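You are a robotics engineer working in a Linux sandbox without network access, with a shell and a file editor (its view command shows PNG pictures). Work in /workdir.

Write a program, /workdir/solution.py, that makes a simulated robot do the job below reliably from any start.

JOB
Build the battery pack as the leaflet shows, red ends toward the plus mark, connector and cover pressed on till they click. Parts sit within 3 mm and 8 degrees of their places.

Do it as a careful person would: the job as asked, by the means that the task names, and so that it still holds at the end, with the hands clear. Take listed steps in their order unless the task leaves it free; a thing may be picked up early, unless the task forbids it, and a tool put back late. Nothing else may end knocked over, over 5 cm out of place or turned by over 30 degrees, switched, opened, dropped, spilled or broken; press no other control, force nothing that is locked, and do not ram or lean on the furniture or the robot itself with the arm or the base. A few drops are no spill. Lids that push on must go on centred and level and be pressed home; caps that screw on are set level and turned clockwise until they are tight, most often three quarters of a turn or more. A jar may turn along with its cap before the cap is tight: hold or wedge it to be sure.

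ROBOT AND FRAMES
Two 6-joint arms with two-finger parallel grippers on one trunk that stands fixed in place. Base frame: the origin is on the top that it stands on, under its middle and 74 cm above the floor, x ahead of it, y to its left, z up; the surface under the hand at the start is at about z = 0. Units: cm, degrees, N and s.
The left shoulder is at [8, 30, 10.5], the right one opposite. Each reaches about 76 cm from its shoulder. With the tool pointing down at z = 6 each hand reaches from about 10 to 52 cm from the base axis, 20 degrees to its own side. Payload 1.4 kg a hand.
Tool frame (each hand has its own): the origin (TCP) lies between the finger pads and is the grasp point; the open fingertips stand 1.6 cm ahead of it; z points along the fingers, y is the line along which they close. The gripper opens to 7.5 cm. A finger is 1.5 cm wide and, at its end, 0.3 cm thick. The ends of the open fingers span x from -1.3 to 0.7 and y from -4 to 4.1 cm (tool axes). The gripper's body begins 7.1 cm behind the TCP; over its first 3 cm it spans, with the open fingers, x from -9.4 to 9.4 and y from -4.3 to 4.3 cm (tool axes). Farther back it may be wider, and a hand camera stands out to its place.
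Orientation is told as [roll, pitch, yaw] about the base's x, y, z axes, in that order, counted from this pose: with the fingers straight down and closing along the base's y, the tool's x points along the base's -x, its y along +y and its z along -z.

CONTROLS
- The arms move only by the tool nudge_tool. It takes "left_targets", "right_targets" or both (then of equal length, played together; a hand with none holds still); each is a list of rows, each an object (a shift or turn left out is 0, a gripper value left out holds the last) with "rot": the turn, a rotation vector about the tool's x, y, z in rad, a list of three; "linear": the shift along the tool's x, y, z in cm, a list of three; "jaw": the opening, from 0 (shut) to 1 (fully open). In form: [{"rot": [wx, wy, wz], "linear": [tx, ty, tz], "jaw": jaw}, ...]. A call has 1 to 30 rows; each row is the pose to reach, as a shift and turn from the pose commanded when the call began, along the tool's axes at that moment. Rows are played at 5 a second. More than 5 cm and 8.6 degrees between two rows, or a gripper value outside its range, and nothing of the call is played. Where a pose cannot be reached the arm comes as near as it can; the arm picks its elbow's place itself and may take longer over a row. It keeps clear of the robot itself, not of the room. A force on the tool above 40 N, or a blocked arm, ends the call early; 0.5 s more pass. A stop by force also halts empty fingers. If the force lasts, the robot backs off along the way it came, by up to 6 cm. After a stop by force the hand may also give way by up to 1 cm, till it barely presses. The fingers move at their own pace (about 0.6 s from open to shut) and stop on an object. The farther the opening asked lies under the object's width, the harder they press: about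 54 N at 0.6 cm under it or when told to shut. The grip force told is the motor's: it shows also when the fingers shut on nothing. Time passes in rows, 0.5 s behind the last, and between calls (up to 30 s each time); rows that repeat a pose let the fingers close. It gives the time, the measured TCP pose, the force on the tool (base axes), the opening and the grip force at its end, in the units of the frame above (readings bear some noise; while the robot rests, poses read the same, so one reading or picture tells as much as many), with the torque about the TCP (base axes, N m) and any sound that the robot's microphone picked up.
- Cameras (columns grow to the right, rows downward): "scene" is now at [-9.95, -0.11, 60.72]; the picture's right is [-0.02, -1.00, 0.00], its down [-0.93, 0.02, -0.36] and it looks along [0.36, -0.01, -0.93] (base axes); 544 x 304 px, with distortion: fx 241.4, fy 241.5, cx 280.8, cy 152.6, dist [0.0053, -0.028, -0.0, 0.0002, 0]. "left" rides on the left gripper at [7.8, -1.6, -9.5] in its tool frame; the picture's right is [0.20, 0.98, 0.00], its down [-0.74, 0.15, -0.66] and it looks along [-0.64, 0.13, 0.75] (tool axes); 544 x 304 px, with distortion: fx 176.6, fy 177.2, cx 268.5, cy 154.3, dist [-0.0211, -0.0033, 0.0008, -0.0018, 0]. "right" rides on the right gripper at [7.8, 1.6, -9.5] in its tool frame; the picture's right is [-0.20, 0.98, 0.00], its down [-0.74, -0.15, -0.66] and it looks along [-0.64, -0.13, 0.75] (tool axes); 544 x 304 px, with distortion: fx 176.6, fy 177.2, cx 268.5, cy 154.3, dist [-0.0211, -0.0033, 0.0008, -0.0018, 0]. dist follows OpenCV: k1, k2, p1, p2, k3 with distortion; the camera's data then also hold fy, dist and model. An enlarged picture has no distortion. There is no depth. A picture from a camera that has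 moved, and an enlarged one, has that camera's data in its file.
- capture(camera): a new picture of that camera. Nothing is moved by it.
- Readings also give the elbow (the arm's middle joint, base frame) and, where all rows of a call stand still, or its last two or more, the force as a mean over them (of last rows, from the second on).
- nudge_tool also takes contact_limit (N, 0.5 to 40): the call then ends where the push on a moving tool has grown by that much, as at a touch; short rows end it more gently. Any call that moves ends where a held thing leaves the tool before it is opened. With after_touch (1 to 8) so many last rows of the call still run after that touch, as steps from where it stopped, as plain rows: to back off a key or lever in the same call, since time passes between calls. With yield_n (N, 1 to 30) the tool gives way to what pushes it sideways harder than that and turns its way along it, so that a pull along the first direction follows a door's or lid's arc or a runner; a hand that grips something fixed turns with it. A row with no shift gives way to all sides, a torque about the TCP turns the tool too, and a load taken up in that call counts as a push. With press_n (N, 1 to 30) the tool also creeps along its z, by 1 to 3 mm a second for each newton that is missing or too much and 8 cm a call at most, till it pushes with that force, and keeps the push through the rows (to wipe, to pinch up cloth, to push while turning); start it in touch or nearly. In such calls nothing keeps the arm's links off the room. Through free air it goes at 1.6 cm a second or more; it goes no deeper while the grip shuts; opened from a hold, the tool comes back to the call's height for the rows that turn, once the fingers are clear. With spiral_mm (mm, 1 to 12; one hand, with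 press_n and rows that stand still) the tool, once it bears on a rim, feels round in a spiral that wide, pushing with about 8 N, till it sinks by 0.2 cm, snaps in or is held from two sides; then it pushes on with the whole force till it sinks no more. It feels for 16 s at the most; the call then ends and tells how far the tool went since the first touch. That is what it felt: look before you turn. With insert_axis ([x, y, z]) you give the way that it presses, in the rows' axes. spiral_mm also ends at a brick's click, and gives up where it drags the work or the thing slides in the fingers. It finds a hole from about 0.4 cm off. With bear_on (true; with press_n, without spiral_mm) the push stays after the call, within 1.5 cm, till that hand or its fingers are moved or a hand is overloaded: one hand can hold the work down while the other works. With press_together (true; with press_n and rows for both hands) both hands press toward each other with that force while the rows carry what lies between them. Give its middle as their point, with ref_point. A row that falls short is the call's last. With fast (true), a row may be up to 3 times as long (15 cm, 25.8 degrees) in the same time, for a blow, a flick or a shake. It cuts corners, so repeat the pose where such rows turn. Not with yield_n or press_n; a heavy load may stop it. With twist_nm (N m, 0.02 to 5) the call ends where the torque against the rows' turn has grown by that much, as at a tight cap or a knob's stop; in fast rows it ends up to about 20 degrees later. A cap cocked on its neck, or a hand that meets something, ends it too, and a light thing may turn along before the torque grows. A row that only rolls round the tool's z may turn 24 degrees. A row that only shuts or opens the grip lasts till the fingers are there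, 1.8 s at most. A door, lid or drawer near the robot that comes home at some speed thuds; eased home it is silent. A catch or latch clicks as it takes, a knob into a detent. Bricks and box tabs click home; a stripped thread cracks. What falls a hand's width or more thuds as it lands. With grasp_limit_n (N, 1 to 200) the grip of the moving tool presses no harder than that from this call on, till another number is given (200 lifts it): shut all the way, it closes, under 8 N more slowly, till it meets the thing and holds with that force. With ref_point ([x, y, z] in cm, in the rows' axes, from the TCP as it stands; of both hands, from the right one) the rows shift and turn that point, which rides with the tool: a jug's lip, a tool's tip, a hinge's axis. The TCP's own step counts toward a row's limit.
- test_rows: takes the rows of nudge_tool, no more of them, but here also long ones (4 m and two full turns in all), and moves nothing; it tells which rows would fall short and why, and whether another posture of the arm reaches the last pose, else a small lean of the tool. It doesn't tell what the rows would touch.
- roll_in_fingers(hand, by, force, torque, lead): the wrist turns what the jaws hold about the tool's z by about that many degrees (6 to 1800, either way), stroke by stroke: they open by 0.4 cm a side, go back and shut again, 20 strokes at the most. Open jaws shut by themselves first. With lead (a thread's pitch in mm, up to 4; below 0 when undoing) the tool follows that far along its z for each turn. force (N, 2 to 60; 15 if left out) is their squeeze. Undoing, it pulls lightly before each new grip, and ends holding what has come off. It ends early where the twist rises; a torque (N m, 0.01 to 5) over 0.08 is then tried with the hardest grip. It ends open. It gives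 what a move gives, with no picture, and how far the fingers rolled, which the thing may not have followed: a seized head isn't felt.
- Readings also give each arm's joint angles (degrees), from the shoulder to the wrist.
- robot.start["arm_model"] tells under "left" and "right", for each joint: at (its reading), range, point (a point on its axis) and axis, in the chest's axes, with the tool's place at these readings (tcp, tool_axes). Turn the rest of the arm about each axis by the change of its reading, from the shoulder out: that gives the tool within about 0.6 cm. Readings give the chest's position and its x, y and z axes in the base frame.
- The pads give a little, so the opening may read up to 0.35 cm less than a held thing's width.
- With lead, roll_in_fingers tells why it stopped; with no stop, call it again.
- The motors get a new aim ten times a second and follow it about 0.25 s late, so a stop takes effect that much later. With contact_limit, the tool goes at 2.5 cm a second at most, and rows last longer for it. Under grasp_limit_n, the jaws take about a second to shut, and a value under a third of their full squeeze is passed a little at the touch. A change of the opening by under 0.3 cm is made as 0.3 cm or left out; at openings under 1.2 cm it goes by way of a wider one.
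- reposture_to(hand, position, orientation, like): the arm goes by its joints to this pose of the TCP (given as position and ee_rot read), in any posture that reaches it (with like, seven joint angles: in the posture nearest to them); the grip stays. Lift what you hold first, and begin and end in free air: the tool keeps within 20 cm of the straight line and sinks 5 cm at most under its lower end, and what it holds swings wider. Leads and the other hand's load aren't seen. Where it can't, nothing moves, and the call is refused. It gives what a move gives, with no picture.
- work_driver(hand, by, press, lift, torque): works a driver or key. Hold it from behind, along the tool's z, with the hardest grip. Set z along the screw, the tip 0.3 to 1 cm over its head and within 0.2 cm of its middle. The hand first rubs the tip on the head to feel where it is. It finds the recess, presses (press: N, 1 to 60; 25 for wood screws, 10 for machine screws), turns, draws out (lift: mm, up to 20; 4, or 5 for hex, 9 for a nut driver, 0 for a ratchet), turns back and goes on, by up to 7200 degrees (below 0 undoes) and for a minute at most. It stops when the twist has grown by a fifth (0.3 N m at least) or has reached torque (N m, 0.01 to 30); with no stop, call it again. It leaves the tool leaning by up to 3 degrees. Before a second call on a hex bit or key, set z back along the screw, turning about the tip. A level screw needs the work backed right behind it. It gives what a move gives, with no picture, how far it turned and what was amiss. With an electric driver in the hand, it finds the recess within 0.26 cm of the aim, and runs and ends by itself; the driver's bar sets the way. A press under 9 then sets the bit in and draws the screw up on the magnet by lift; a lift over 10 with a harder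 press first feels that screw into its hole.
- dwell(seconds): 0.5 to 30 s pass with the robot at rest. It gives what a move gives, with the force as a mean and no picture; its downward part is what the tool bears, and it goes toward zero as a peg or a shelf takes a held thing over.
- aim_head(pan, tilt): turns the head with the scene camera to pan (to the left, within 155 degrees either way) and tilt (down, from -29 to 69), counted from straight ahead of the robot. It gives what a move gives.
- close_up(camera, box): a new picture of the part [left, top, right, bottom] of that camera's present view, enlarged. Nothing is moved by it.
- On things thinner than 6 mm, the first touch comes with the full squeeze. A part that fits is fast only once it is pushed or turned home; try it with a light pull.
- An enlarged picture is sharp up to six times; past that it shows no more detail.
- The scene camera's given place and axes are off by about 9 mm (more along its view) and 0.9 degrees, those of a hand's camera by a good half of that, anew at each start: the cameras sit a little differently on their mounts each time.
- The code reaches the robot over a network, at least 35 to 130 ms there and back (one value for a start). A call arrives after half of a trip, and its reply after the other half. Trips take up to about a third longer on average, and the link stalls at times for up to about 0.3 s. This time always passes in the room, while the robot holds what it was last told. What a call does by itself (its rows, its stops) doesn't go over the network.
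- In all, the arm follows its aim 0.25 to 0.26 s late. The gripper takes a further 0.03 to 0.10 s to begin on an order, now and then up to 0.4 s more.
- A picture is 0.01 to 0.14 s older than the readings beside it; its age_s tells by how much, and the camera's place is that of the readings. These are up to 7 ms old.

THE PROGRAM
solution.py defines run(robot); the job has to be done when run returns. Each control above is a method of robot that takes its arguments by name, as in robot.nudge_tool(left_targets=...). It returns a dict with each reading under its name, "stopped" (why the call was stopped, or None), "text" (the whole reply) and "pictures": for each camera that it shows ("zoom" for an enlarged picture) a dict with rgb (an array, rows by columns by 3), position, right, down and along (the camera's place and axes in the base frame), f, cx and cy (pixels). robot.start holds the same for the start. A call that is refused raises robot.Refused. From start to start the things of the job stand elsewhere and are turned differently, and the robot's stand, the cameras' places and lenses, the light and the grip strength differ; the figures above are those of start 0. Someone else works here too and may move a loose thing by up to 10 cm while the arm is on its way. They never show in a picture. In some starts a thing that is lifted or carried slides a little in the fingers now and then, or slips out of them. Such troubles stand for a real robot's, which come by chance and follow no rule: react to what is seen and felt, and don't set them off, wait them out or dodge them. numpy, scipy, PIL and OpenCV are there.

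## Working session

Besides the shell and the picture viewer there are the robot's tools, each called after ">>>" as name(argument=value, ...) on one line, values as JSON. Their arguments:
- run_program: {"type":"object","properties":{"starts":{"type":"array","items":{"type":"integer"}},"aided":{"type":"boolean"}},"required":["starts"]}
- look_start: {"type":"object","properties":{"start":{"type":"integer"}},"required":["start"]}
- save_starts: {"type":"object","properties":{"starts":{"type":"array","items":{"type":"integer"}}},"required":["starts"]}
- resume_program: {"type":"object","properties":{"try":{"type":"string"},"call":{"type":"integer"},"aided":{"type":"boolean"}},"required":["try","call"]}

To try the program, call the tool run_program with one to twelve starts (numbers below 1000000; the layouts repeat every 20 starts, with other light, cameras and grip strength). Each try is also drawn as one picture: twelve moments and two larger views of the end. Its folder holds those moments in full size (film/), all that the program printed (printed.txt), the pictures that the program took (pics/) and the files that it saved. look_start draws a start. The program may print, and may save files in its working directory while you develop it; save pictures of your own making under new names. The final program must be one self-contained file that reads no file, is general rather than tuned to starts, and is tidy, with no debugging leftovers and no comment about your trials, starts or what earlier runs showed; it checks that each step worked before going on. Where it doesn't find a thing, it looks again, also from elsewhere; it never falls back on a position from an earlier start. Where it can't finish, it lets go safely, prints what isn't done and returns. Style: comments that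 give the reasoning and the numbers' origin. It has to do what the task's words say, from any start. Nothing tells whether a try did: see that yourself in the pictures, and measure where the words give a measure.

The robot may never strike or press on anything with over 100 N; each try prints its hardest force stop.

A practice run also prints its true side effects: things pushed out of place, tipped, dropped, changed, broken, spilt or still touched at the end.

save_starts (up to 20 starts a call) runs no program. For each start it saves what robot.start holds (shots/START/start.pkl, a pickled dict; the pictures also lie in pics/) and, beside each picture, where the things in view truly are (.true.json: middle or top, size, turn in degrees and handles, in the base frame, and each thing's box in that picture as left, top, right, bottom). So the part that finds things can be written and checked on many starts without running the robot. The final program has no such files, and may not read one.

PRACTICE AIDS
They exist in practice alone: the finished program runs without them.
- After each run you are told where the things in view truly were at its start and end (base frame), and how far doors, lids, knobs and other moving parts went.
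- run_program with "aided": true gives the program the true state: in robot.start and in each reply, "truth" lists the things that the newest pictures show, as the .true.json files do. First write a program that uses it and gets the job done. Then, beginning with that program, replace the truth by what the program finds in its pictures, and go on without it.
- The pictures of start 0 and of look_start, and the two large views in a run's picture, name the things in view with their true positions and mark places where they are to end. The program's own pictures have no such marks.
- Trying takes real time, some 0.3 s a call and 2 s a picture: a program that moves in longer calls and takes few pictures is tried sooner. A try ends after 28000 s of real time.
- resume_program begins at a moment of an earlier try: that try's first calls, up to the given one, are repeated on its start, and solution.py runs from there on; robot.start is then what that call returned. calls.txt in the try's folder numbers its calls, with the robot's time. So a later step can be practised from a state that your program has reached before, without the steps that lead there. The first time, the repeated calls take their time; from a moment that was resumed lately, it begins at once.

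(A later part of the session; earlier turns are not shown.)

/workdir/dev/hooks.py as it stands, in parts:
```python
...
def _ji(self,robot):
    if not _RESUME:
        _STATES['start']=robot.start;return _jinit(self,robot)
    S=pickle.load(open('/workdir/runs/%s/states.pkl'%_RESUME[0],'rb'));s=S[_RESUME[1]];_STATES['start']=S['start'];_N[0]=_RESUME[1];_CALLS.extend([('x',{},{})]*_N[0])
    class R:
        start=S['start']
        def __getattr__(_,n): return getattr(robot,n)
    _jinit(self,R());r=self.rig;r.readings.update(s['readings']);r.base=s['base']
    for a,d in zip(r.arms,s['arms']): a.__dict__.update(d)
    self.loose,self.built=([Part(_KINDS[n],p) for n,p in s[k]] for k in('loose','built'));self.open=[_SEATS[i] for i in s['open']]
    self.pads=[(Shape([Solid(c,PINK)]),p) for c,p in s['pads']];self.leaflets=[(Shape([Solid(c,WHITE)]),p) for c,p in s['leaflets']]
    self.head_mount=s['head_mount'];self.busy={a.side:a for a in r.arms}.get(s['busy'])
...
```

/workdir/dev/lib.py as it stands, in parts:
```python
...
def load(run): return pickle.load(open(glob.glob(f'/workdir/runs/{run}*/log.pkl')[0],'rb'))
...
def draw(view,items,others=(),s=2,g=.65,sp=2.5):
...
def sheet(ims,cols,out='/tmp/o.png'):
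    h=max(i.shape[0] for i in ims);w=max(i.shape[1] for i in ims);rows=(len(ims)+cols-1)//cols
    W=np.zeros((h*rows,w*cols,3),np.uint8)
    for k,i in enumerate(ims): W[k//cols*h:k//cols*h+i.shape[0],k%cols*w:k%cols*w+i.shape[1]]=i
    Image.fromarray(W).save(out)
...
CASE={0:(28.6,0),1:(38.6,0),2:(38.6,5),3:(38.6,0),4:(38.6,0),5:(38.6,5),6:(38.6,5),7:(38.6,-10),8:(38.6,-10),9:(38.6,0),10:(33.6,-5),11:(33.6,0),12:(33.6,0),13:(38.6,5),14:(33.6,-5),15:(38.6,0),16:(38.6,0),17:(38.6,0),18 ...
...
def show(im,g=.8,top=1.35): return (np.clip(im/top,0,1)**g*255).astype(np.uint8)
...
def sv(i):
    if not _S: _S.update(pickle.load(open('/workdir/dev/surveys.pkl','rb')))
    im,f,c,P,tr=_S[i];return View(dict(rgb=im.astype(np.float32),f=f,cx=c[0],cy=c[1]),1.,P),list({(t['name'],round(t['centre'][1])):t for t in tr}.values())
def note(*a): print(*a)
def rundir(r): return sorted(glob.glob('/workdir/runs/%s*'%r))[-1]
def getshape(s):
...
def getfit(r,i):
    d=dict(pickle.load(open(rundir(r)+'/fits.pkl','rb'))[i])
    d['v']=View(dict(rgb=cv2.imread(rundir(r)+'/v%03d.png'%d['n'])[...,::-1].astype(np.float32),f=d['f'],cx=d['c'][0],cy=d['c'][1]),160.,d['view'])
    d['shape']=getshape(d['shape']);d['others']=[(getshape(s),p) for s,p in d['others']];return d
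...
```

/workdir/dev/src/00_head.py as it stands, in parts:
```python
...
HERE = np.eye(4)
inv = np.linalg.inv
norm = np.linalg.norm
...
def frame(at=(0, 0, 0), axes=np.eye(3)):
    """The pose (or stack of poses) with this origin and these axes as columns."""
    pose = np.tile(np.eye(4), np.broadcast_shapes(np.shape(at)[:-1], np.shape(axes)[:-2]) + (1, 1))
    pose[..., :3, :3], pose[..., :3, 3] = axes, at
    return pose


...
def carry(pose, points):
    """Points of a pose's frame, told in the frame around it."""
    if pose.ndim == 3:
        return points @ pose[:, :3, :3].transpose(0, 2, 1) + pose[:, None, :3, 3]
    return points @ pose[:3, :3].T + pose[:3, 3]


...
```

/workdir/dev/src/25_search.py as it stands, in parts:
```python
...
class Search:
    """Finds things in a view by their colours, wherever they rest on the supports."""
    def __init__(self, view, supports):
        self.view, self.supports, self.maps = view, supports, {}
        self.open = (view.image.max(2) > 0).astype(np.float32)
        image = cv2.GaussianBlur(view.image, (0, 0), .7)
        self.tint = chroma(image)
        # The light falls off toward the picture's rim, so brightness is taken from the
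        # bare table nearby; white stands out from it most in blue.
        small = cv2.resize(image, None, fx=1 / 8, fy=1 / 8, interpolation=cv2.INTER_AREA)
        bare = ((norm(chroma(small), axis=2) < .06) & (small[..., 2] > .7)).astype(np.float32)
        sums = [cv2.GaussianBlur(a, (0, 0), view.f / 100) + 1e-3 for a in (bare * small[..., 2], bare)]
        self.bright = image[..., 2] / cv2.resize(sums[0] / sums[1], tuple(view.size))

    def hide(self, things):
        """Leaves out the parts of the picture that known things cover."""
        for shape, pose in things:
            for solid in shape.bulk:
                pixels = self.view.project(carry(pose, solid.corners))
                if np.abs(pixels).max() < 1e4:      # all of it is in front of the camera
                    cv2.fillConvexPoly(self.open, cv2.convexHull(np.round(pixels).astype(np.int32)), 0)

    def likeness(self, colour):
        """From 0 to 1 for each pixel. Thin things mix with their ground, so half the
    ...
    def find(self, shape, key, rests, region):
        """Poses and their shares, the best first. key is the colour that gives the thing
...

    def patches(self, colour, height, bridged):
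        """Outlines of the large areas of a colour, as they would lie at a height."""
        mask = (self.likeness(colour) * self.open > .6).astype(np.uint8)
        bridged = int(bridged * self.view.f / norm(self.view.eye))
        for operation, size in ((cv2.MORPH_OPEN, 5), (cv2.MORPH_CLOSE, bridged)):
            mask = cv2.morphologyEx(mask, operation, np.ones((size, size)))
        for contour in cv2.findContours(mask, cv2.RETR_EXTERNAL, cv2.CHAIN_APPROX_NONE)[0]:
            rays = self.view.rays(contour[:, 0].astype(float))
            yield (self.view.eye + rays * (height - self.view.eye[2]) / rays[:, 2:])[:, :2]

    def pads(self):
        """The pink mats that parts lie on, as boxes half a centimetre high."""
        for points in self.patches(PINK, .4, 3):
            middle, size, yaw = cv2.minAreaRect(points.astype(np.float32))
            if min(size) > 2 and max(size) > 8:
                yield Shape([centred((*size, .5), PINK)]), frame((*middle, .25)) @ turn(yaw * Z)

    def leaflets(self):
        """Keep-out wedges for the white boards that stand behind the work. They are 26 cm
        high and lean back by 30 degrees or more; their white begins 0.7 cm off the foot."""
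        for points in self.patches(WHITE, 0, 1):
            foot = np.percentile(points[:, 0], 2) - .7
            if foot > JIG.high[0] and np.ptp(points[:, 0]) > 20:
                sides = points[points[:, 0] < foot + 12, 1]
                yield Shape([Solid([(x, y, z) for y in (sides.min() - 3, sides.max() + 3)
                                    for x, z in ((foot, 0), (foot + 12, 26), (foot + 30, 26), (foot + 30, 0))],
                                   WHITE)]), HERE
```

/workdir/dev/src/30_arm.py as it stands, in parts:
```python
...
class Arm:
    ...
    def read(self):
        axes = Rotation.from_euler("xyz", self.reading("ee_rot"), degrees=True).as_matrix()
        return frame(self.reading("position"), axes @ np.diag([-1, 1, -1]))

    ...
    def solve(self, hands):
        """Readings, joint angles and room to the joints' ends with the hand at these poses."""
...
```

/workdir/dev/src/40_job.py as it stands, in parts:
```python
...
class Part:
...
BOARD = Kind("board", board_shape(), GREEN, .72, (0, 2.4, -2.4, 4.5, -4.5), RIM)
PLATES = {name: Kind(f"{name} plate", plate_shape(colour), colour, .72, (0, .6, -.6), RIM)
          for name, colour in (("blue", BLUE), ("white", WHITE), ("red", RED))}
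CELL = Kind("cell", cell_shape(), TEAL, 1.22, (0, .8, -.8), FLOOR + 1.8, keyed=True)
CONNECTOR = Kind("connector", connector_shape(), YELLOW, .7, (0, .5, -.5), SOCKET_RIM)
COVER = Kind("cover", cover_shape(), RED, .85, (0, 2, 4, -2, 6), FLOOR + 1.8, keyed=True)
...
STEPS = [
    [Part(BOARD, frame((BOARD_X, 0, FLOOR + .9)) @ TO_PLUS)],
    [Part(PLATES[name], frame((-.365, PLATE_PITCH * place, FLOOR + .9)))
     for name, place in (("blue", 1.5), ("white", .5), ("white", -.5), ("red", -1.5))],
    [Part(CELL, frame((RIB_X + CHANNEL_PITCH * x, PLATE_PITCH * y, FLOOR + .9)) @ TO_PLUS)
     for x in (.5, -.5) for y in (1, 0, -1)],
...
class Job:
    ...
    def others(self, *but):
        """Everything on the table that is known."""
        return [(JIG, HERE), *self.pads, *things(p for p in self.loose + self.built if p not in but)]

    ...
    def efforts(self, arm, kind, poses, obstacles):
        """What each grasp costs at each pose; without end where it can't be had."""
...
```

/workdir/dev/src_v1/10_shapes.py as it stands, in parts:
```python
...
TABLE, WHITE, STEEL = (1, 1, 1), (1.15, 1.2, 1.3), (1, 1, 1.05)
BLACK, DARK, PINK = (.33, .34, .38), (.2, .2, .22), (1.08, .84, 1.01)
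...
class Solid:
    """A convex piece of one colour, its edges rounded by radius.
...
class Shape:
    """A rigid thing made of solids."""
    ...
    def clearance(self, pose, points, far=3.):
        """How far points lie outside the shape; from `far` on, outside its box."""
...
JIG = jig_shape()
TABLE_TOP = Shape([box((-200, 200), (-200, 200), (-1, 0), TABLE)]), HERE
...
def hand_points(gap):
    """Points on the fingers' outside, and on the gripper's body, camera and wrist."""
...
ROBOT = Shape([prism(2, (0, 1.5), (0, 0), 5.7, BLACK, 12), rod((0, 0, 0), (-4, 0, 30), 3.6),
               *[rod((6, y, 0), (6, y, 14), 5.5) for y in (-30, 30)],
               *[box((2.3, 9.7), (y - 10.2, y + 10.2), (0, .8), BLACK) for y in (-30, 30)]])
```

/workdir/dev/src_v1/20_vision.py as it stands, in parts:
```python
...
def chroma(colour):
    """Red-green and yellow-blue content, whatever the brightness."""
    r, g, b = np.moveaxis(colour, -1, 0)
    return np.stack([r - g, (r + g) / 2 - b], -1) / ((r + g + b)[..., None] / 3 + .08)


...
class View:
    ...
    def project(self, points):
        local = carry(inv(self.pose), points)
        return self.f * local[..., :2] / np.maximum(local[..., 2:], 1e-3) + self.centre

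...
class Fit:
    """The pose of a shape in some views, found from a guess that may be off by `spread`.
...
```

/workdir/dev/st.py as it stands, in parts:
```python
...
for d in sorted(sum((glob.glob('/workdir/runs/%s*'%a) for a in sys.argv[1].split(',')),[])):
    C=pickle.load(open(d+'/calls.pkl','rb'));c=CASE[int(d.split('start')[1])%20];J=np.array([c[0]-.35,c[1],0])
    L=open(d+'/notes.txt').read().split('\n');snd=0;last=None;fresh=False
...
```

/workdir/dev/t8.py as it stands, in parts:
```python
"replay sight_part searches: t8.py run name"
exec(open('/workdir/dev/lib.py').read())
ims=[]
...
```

```bash
cd /workdir && cat > /tmp/p.py <<'EOF'
exec(open('/workdir/dev/lib.py').read())
ims=[]
for r,i in (('028_start2',98),('028_start6',86),('028_start18',53),('028_start18',54)):
    g=getfit(r,i);st=pickle.load(open(rundir(r)+'/states.pkl','rb'));st=st[max(k for k in st if k!='start' and k<g['n'])]
    s=Search(g['v'],[TABLE_TOP]+[(Shape([Solid(c,PINK)]),p) for c,p in st['pads']]);s.hide([g['others'][0]])
    u=g['v'].project(g['pose'][:3,3]).astype(int);c=np.s_[max(u[1]-100,0):u[1]+100,max(u[0]-80,0):u[0]+80]
    ims+=[draw(g['v'],[(g['shape'],g['pose'])],s=1,sp=5)[c],np.repeat((s.likeness(WHITE)[c]*255).astype(np.uint8)[...,None],3,2)]
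for r,P in (('028_start12',((18.6,-20),(-12.3,-6.5))),('028_start18',((-11.8,24.5),(-12.3,-6.5))),('028_start8',((-14.5,28.2),(-12.3,-22.1)))):
    g=getfit(r,0);v=g['v'];v.pose=inv(g['pose'])@v.pose;s=Search(v,[TABLE_TOP])
    for p in P:
        u=v.project(np.array([*p,1.5])).astype(int);c=np.s_[max(u[1]-50,0):u[1]+50,max(u[0]-40,0):u[0]+40]
        ims+=[cv2.resize(a,None,fx=2,fy=2) for a in (show(v.image)[c],np.repeat((s.likeness(WHITE)[c]*255).astype(np.uint8)[...,None],3,2))]
sheet(ims,8)
EOF
OMP_NUM_THREADS=1 python3 /tmp/p.py
```

```text
(no output)
```

View /tmp/o.png

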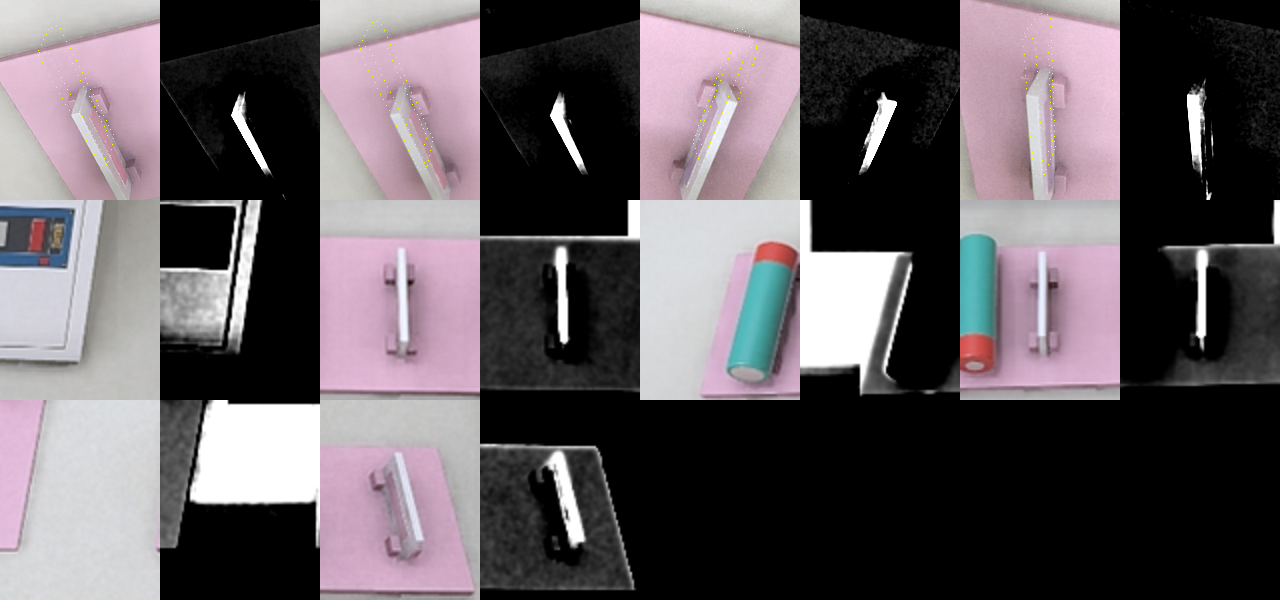

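```bash
cd /workdir && cp dev/src_v1/25_search.py dev/src/25_search.py && python3 - <<'EOF'
def sub(f,a,b,n=1):
    s=open(f).read();assert s.count(a)>=1,(f,a);open(f,'w').write(s.replace(a,b,n))
S='dev/src/25_search.py'
sub(S,'''        # The light falls off toward the picture's rim, so brightness is taken from the
        # bare table nearby; white stands out from it most in blue.
''','''        # The light falls off in shadows and toward the picture's rim, so brightness is taken
        # from the table and the mats nearby. In blue they are alike and white stands out most.
''')
sub(S,'''        bare = ((norm(chroma(small), axis=2) < .06) & (small[..., 2] > .7)).astype(np.float32)
''','''        ground = np.min([norm(chroma(small) - chroma(np.array(c)), axis=2) for c in (TABLE, PINK)], 0)
        bare = ((ground < .06) & (small[..., 2] > .55)).astype(np.float32)
''')
EOF
cat > dev/t9.py <<'EOF'
"survey candidates: share and edge quality, true or false"
exec(open('/workdir/dev/lib.py').read())
import collections
T=collections.defaultdict(list);F=collections.defaultdict(list)
for d in sorted(sum((glob.glob('/workdir/runs/%s*'%a) for a in sys.argv[1].split(',')),[])):
    r=os.path.basename(d);n=int(r.split('start')[1]);g=getfit(r,0);v=g['v'];v.pose=inv(g['pose'])@v.pose
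    S=pickle.load(open(d+'/states.pkl','rb'));st=S[min(k for k in S if k!='start')]
    C=pickle.load(open(d+'/calls.pkl','rb'));J=np.array([CASE[n%20][0]-.35,CASE[n%20][1],0])
    tr=[t for c in C[:14] for t in c[2].get('truth',[])]
    pads=[(Shape([Solid(c,PINK)]),p) for c,p in st['pads']];leaf=[(Shape([Solid(c,WHITE)]),p) for c,p in st['leaflets']]
    s=Search(v,[TABLE_TOP]+pads);s.hide([(JIG,HERE),*leaf,(ROBOT,st['base'])])
    near=lambda p:(norm(p,axis=1)<46)&(carry(inv(st['base']),p)[:,0]>-8)
    for kind,cnt in ((COVER,1),(CELL,6),(BOARD,1),(CONNECTOR,1),*zip(PLATES.values(),(1,2,1))):
        found=s.find(kind.shape,kind.key,kind.rests[:1],near);good=[]
        for pose,share in found[:cnt+2]:
            key=kind.name.split()[0];ok=any(key in t['name'].split()[0 if 'plate' in kind.name else -1] and re.search('^battery|contact|protection',t['name']) and norm((t['centre']-J-pose[:3,3])[:2])<2 for t in tr)
            q=Fit(kind.shape,pose,[v],pads,(.2,.2,.003,.03,.2,2),pose,(5,2.5)).quality
            (T if ok else F)[kind.name].append((round(float(share),2),round(float(q),2),n))
            if ok: good.append(pose)
        if len(good)<cnt: print(n,'missing',kind.name)
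        s.hide([(kind.halo,p) for p in good])
for k in T: print(k,'TRUE lowest',sorted(T[k])[:3],'lowq',sorted(T[k],key=lambda a:a[1])[:2],'\n    FALSE',len(F[k]),sorted(F[k])[::-1][:6])
EOF
OMP_NUM_THREADS=1 python3 dev/t9.py 028 > /tmp/a.txt & OMP_NUM_THREADS=1 python3 dev/t9.py 025,022 > /tmp/b.txt; wait; cat /tmp/a.txt /tmp/b.txt | sed 's/, /,/g;s/0\././g'
```

```text
10 missing white plate
12 missing white plate
14 missing white plate
19 missing white plate
3 missing board
6 missing board
8 missing white plate
cover TRUE lowest [(.83,.94,6),(.85,.95,16),(.86,.86,14)] lowq [(.86,.86,14),(.87,.87,18)] 
    FALSE 13 [(.43,.13,12),(.38,.25,18),(.38,.25,2),(.38,.19,2),(.38,.17,15),(.37,.25,6)]
cell TRUE lowest [(.44,.14,18),(.82,.61,13),(.82,.65,13)] lowq [(.44,.14,18),(.86,.37,14)] 
    FALSE 12 [(.44,.34,3),(.44,.24,18),(.43,.48,3),(.43,.32,16),(.43,.32,2),(.43,.27,6)]
board TRUE lowest [(.41,.89,2),(.45,.72,14),(.45,.82,18)] lowq [(.74,.58,12),(.74,.64,8)] 
    FALSE 22 [(.48,.17,10),(.47,.16,15),(.45,.13,14),(.44,.12,6),(.44,.07,16),(.43,.16,19)]
connector TRUE lowest [(.58,.2,12),(.82,.76,2),(.82,.96,12)] lowq [(.58,.2,12),(.91,.73,10)] 
    FALSE 1 [(.5,.28,12)]
blue plate TRUE lowest [(.53,.64,14),(.53,.65,19),(.54,.64,10)] lowq [(.54,.64,10),(.53,.64,14)] 
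    FALSE 18 [(.39,.14,12),(.38,.17,10),(.37,.2,10),(.37,.17,12),(.34,.31,3),(.34,.29,15)]
white plate TRUE lowest [(.77,.77,13),(.79,.68,2),(.8,.82,18)] lowq [(.84,.53,6),(.83,.6,10)] 
    FALSE 31 [(1.0,.29,12),(1.0,.15,8),(1.0,.13,10),(1.0,.09,19),(1.0,.05,14),(.99,.29,14)]
red plate TRUE lowest [(.7,.68,14),(.73,.59,8),(.73,.64,10)] lowq [(.73,.59,8),(.9,.6,18)] 
    FALSE 24 [(.69,.1,18),(.68,.29,18),(.68,.25,8),(.63,.24,6),(.62,.26,13),(.62,.04,13)]
1 missing white plate
cover TRUE lowest [(.85,.94,9),(.85,.98,7),(.85,1.0,0)] lowq [(.88,.94,1),(.85,.94,9)] 
    FALSE 7 [(.42,.19,1),(.41,.19,5),(.38,.18,5),(.37,.14,9),(.35,.18,0),(.34,.23,4)]
cell TRUE lowest [(.43,.11,5),(.82,.52,7),(.83,.42,7)] lowq [(.43,.11,5),(.86,.32,11)] 
    FALSE 9 [(.44,.27,9),(.44,.25,5),(.43,.36,4),(.43,.36,1),(.43,.27,9),(.42,.33,4)]
board TRUE lowest [(.5,.85,0),(.7,.76,1),(.7,.81,7)] lowq [(.83,.57,5),(.78,.58,11)] 
    FALSE 9 [(.46,.17,7),(.46,.16,9),(.46,.12,4),(.46,.12,1),(.44,.16,1),(.41,.14,4)]
connector TRUE lowest [(.57,.13,1),(.6,.15,1),(.72,.69,1)] lowq [(.57,.13,1),(.6,.15,1)] 
    FALSE 0 []
blue plate TRUE lowest [(.49,.66,7),(.54,.65,11),(.56,.64,9)] lowq [(.56,.64,9),(.54,.65,11)] 
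    FALSE 12 [(.36,.21,1),(.34,.23,5),(.33,.22,1),(.33,.2,9),(.33,.19,4),(.31,.26,11)]
white plate TRUE lowest [(.76,.86,5),(.81,.76,1),(.82,.84,5)] lowq [(.85,.57,0),(.89,.6,11)] 
    FALSE 14 [(1.0,.45,5),(1.0,.07,0),(1.0,.04,7),(1.0,.02,11),(.98,.42,0),(.97,.07,7)]
red plate TRUE lowest [(.68,.57,7),(.71,.72,0),(.75,.71,1)] lowq [(.83,.56,5),(.68,.57,7)] 
    FALSE 14 [(.73,.25,5),(.65,.13,4),(.65,.08,5),(.62,.04,4),(.59,.39,1),(.59,.12,9)]
```

```bash
cd /workdir && cat > dev/state.py <<'EOF'
"job_at(run, call): a Job restored offline"
exec(open('/workdir/dev/lib.py').read())
KINDS={k.name:k for k in (BOARD,CELL,CONNECTOR,COVER,*PLATES.values())};SEATS=[s for st in STEPS for s in st]
def job_at(r,n=None):
    S=pickle.load(open(rundir(r)+'/states.pkl','rb'));keys=sorted(k for k in S if k!='start');s=S[keys[0] if n is None else n]
    class R: start=S['start']
    j=Job(R());j.rig.readings.update(s['readings']);j.rig.base=s['base']
    for a,d in zip(j.rig.arms,s['arms']): a.__dict__.update(d)
    j.loose,j.built=([Part(KINDS[n],p) for n,p in s[k]] for k in('loose','built'));j.open=[SEATS[i] for i in s['open']]
    j.pads=[(Shape([Solid(c,PINK)]),p) for c,p in s['pads']];j.leaflets=[(Shape([Solid(c,WHITE)]),p) for c,p in s['leaflets']]
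    return j
EOF
cat > /tmp/p.py <<'EOF'
exec(open('/workdir/dev/state.py').read())
j=job_at('028_start10');k=PLATES['blue'];p=[p for p in j.loose if p.kind is k][0];seat=STEPS[1][0]
for arm in j.rig.arms:
    print(arm.side,'learned',np.linalg.solve(arm.stiffness,arm.evidence)[:3])
    t=j.efforts(arm,k,p.pose[None],j.others(p))[0];s=j.efforts(arm,k,np.array([seat.pose@t for t in k.turns]),[])
    print(t.reshape(2,3,9)[:,0].round(1),'\n',s.reshape(2,2,3,9)[:,:,0].reshape(4,9).round(1))
arm=j.rig.arms[1];H=p.pose@k.grasps[[0,1,2,27,28,29]];_,J,room=arm.solve(H);print(J.round(),room)
f,b=hand_points(k.opening);print([[round(float(s.clearance(q,carry(h,b)).min()),1) for s,q in j.tall] for h in H])
print([l[0].low.round() for l in j.leaflets],[l[0].high.round() for l in j.leaflets])
EOF
OMP_NUM_THREADS=1 python3 /tmp/p.py
```

```text
left learned [-0.703 -0.326  0.015]
[[inf inf inf inf inf inf inf inf inf]
 [inf inf inf inf inf inf inf inf inf]] 
 [[inf inf inf inf inf inf inf inf inf]
 [0.  0.  0.  1.6 0.  inf 0.  inf 0. ]
 [0.  0.  0.  1.6 0.  inf 0.  inf 0. ]
 [inf inf inf inf inf inf inf inf inf]]
right learned [-2.894 -0.452 -0.025]
[[inf inf inf inf inf inf inf inf inf]
 [inf 0.  inf 0.  inf 1.3 inf inf inf]] 
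 [[inf inf inf inf inf inf inf inf inf]
 [inf inf 0.6 inf 0.  inf 0.  inf 0. ]
 [inf inf 0.6 inf 0.  inf 0.  inf 0. ]
 [inf inf inf inf inf inf inf inf inf]]
[[  37.  -26.  147.   63.   92. -118.]
 [  43.  -34.  152.   59.   97. -118.]
 [  32.  -19.  141.   69.   88. -118.]
 [  21.   -5.  132.   57.   91.   19.]
 [  19.    3.  127.   62.   88.   17.]
 [  24.  -14.  138.   52.   94.   22.]] [-1.    -1.    -1.    31.192 25.8   35.883]
[[62.2, 20.4, 0.9], [62.3, 21.8, -0.3], [62.2, 18.8, 2.2], [62.1, 20.0, 0.4], [62.1, 17.6, 1.6], [62.2, 21.7, -0.5]]
[array([18., 52.,  0.]), array([18.,  4.,  0.])] [array([48., 89., 26.]), array([48., 23., 26.])]
```

```bash
cd /workdir && cat > dev/ev.py <<'EOF'
"events: loose things that moved untouched, held things that slid, drops"
import sys,pickle,glob,re,numpy as np
np.set_printoptions(precision=1,suppress=True,linewidth=200)
for d in sorted(sum((glob.glob('/workdir/runs/%s*'%a) for a in sys.argv[1].split(',')),[])):
    C=pickle.load(open(d+'/calls.pkl','rb'));known=[];out=[];prev=None
    for i,(n,k,r) in enumerate(C):
        t=r.get('text','')
        if re.search('thud|left the|leaves|slip|slid',t): out.append('%d %s'%(i+1,[l[:110] for l in t.split('\n') if re.search('thud|left the|leaves|slip|slid',l)]))
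        if n!='close_up': continue
        est=r.get('est');J=-r['base']
        for t in r.get('truth',[]):
            c=np.array(t['centre'])
            if any(m==t['name'] and np.linalg.norm(c-p)<.7 for m,p in known): continue
            held=est and np.linalg.norm((est[0][1]@est[0][2])[:3,3]+J-c)<4.5
            incase=abs(c[0]-J[0])<4.5 and abs(c[1]-J[1])<14.5 and c[2]>1.9
            if not held and not incase:
                cnt=sum(m==t['name'] for m,p in known);lim={'battery cell':6,'white contact plate':2,'lid hinge':2,'memory stick':2,'speaker':2}.get(t['name'],1)
                if cnt>=lim: out.append('%d moved %s to %s tilt %s'%(i+1,t['name'],c,t.get('tilt')))
                known.append((t['name'],c))
    print(d.split('/')[-1],len(C),'; '.join(out)[:600])
EOF
python3 dev/ev.py 025,028,030 | awk 'NF>2'; grep "survey base" runs/028_start16/notes.txt | cut -c1-100;  grep "plan left cover" runs/028_start16/notes.txt | cut -c1-100
```

```text
025_start0 389 271 moved protection board to [34.  -0.5  0.3] tilt 90
025_start4 405 187 moved white contact plate to [44.9 -7.2  0.2] tilt 90
025_start5 453 272 moved white contact plate to [39.  -0.7  1.4] tilt 90
028_start12 657 111 moved leaflet to [61.6 -1.5 14.1] tilt 5; 148 moved leaflet to [60.4 -1.7 13.3] tilt 0
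028_start16 490 444 moved battery cover to [49.8 15.6  0.6] tilt 0
[13] survey base [-37.51  -0.97   0.  ] 3 2 [('cover', 9.4, 10.8), ('cell', -12.3, 17.9), ('cell', -
[481] survey base [-37.51  -0.97   0.  ] 3 2 []
[441] plan left cover [ 9.41 10.76  0.6 ] grasp [-0.52  0.    1.37] [ 0.14 -0.   -0.99] seat [0.  0.
```

```bash
cd /workdir && cat > /tmp/p.py <<'EOF'
exec(open('/workdir/dev/lib.py').read())
ims=[]
for n in (12,10,8,18,15,2):
    r='028_start%d'%n;g=getfit(r,0);v=g['v'];v.pose=inv(g['pose'])@v.pose;s=Search(v,[TABLE_TOP])
    S=pickle.load(open(rundir(r)+'/states.pkl','rb'));st=S[min(k for k in S if k!='start')]
    C=pickle.load(open(rundir(r)+'/calls.pkl','rb'));J=np.array([CASE[n][0]-.35,CASE[n][1],0])
    t=[t for c in C[:14] for t in c[2].get('truth',[]) if t['name']=='leaflet'][:1]
    print(n,[(np.round(x['centre']-J,1),x['size']) for x in t],[(c.min(0)[:2].round(),c.max(0)[1].round()) for c,_ in st['leaflets']])
    im=show(v.image).copy();im[s.likeness(WHITE)>.6]=(255,255,0)
    for c,_ in st['leaflets']:
        cv2.polylines(im,[cv2.convexHull(v.project(c[c[:,0]<c[:,0].min()+13]).astype(np.int32))],True,(255,0,0),3)
    ims.append(cv2.resize(im,None,fx=.27,fy=.27,interpolation=cv2.INTER_AREA))
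sheet(ims,3)
EOF
OMP_NUM_THREADS=1 python3 /tmp/p.py | sed 's/array//g;s/np.float64//g'
```

```text
12 [] [(([21., 18.]), (29.0)), (([17., 51.]), (102.0))]
10 [] [(([18., 52.]), (89.0)), (([18.,  4.]), (23.0))]
8 [] [(([ 18., -28.]), (25.0)), (([17., 51.]), (109.0))]
18 [] [(([ 16., -18.]), (35.0)), (([16., 51.]), (82.0))]
15 [] [(([ 16., -27.]), (26.0)), (([16., 51.]), (109.0))]
2 [(([26. ,  0. , 13.3]), [42.0, 19.3, 26.5])] [(([ 17., -26.]), (28.0)), (([17., 51.]), (113.0))]
```

View /tmp/o.png

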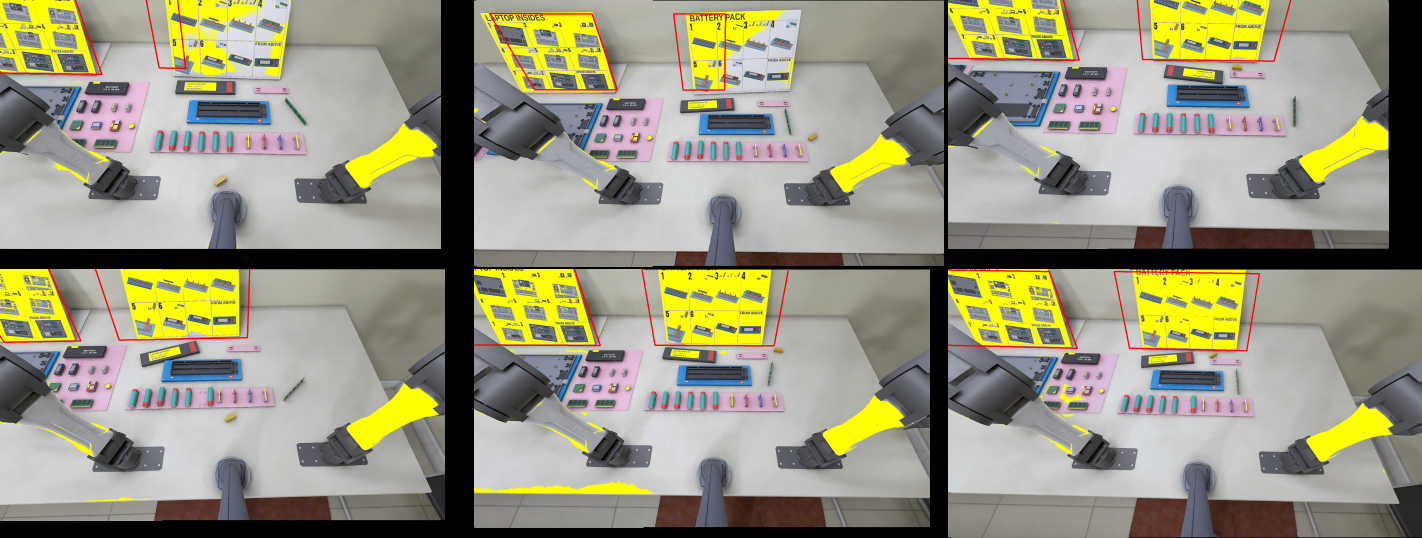

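```bash
cd /workdir && python3 - <<'EOF'
def sub(f,a,b,n=1):
    s=open(f).read();assert s.count(a)>=1,(f,a);open(f,'w').write(s.replace(a,b,n))
S='dev/src/25_search.py'
sub(S,'''    def patches(self, colour, height, bridged):
        """Outlines of the large areas of a colour, as they would lie at a height."""
        mask = (self.likeness(colour) * self.open > .6).astype(np.uint8)
''','''    def patches(self, mask, height, bridged):
        """Outlines of the large areas in a mask, as they would lie at a height."""
        mask = (mask * self.open).astype(np.uint8)
''')
sub(S,'self.patches(PINK, .4, 3)','self.patches(self.likeness(PINK) > .6, .4, 3)')
sub(S,'''        for points in self.patches(WHITE, 0, 1):
''','''        paper = (norm(self.tint - chroma(np.array(WHITE)), axis=2) < .06) & (self.bright > .85)
        for points in self.patches(paper, 0, 1):
''')
EOF
cat > /tmp/p.py <<'EOF'
exec(open('/workdir/dev/lib.py').read())
for d in sorted(glob.glob('runs/028*')+glob.glob('runs/025*')):
    r=os.path.basename(d);g=getfit(r,0);v=g['v'];v.pose=inv(g['pose'])@v.pose;s=Search(v,[TABLE_TOP])
    print(r[9:],[(l.low[:2].round().tolist(),l.high[1].round().item()) for l,_ in s.leaflets()],end='; ')
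print()
for i in range(20):
    v,tr=sv(i);J=np.array([CASE[i][0]-.35,CASE[i][1],0]);s=Search(v,[TABLE_TOP])
    t=[(np.array(x['centre'])-J).round()[:2].tolist() for x in tr if x['name']=='leaflet']
    v.pose=frame(-J)@v.pose
    print(i,t,[(l.low[:2].round().tolist(),l.high[1].round().item()) for l,_ in s.leaflets()][:1],end='; ')
EOF
OMP_NUM_THREADS=1 python3 /tmp/p.py | sed 's/\.0//g;s/[][(,]//g'
```

```text
0 22 104 129) 16 -25 28) 16 51 106); 1 17 51 110) 17 -20 33); 4 16 -30 23) 16 51 111); 5 15 -33 20) 17 52 103); 7 16 -28 25) 16 51 108); 9 16 -35 18) 16 50 102); 10 16 51 107) 15 -15 22); 12 15 -25 28) 16 51 102); 13 16 50 109) 16 -22 31); 14 16 -30 24) 16 51 110); 15 16 -27 26) 16 50 108); 16 16 -28 25) 16 51 111); 18 16 -18 35) 16 51 93); 19 16 -33 20) 16 51 101); 2 11 101 119) 16 -26 27) 16 51 112); 3 16 50 108) 16 -33 20); 6 16 -27 25) 16 51 110); 8 17 -28 25) 17 51 109); 
0  16 95 122); 1  18 -20 33); 2  6 89 111); 3  16 -32 20); 4  15 -30 22); 5  16 -32 21); 6  16 -29 24); 7  17 -27 25); 8  18 -29 24); 9  15 -36 16); 10  10 99 119); 11  15 -27 26); 12  14 -25 27); 13  6 -111 -87); 14  18 -32 23); 15  15 -27 25); 16  16 -28 25); 17  15 -26 27); 18  15 -16 36); 19  16 -33 21); 
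```

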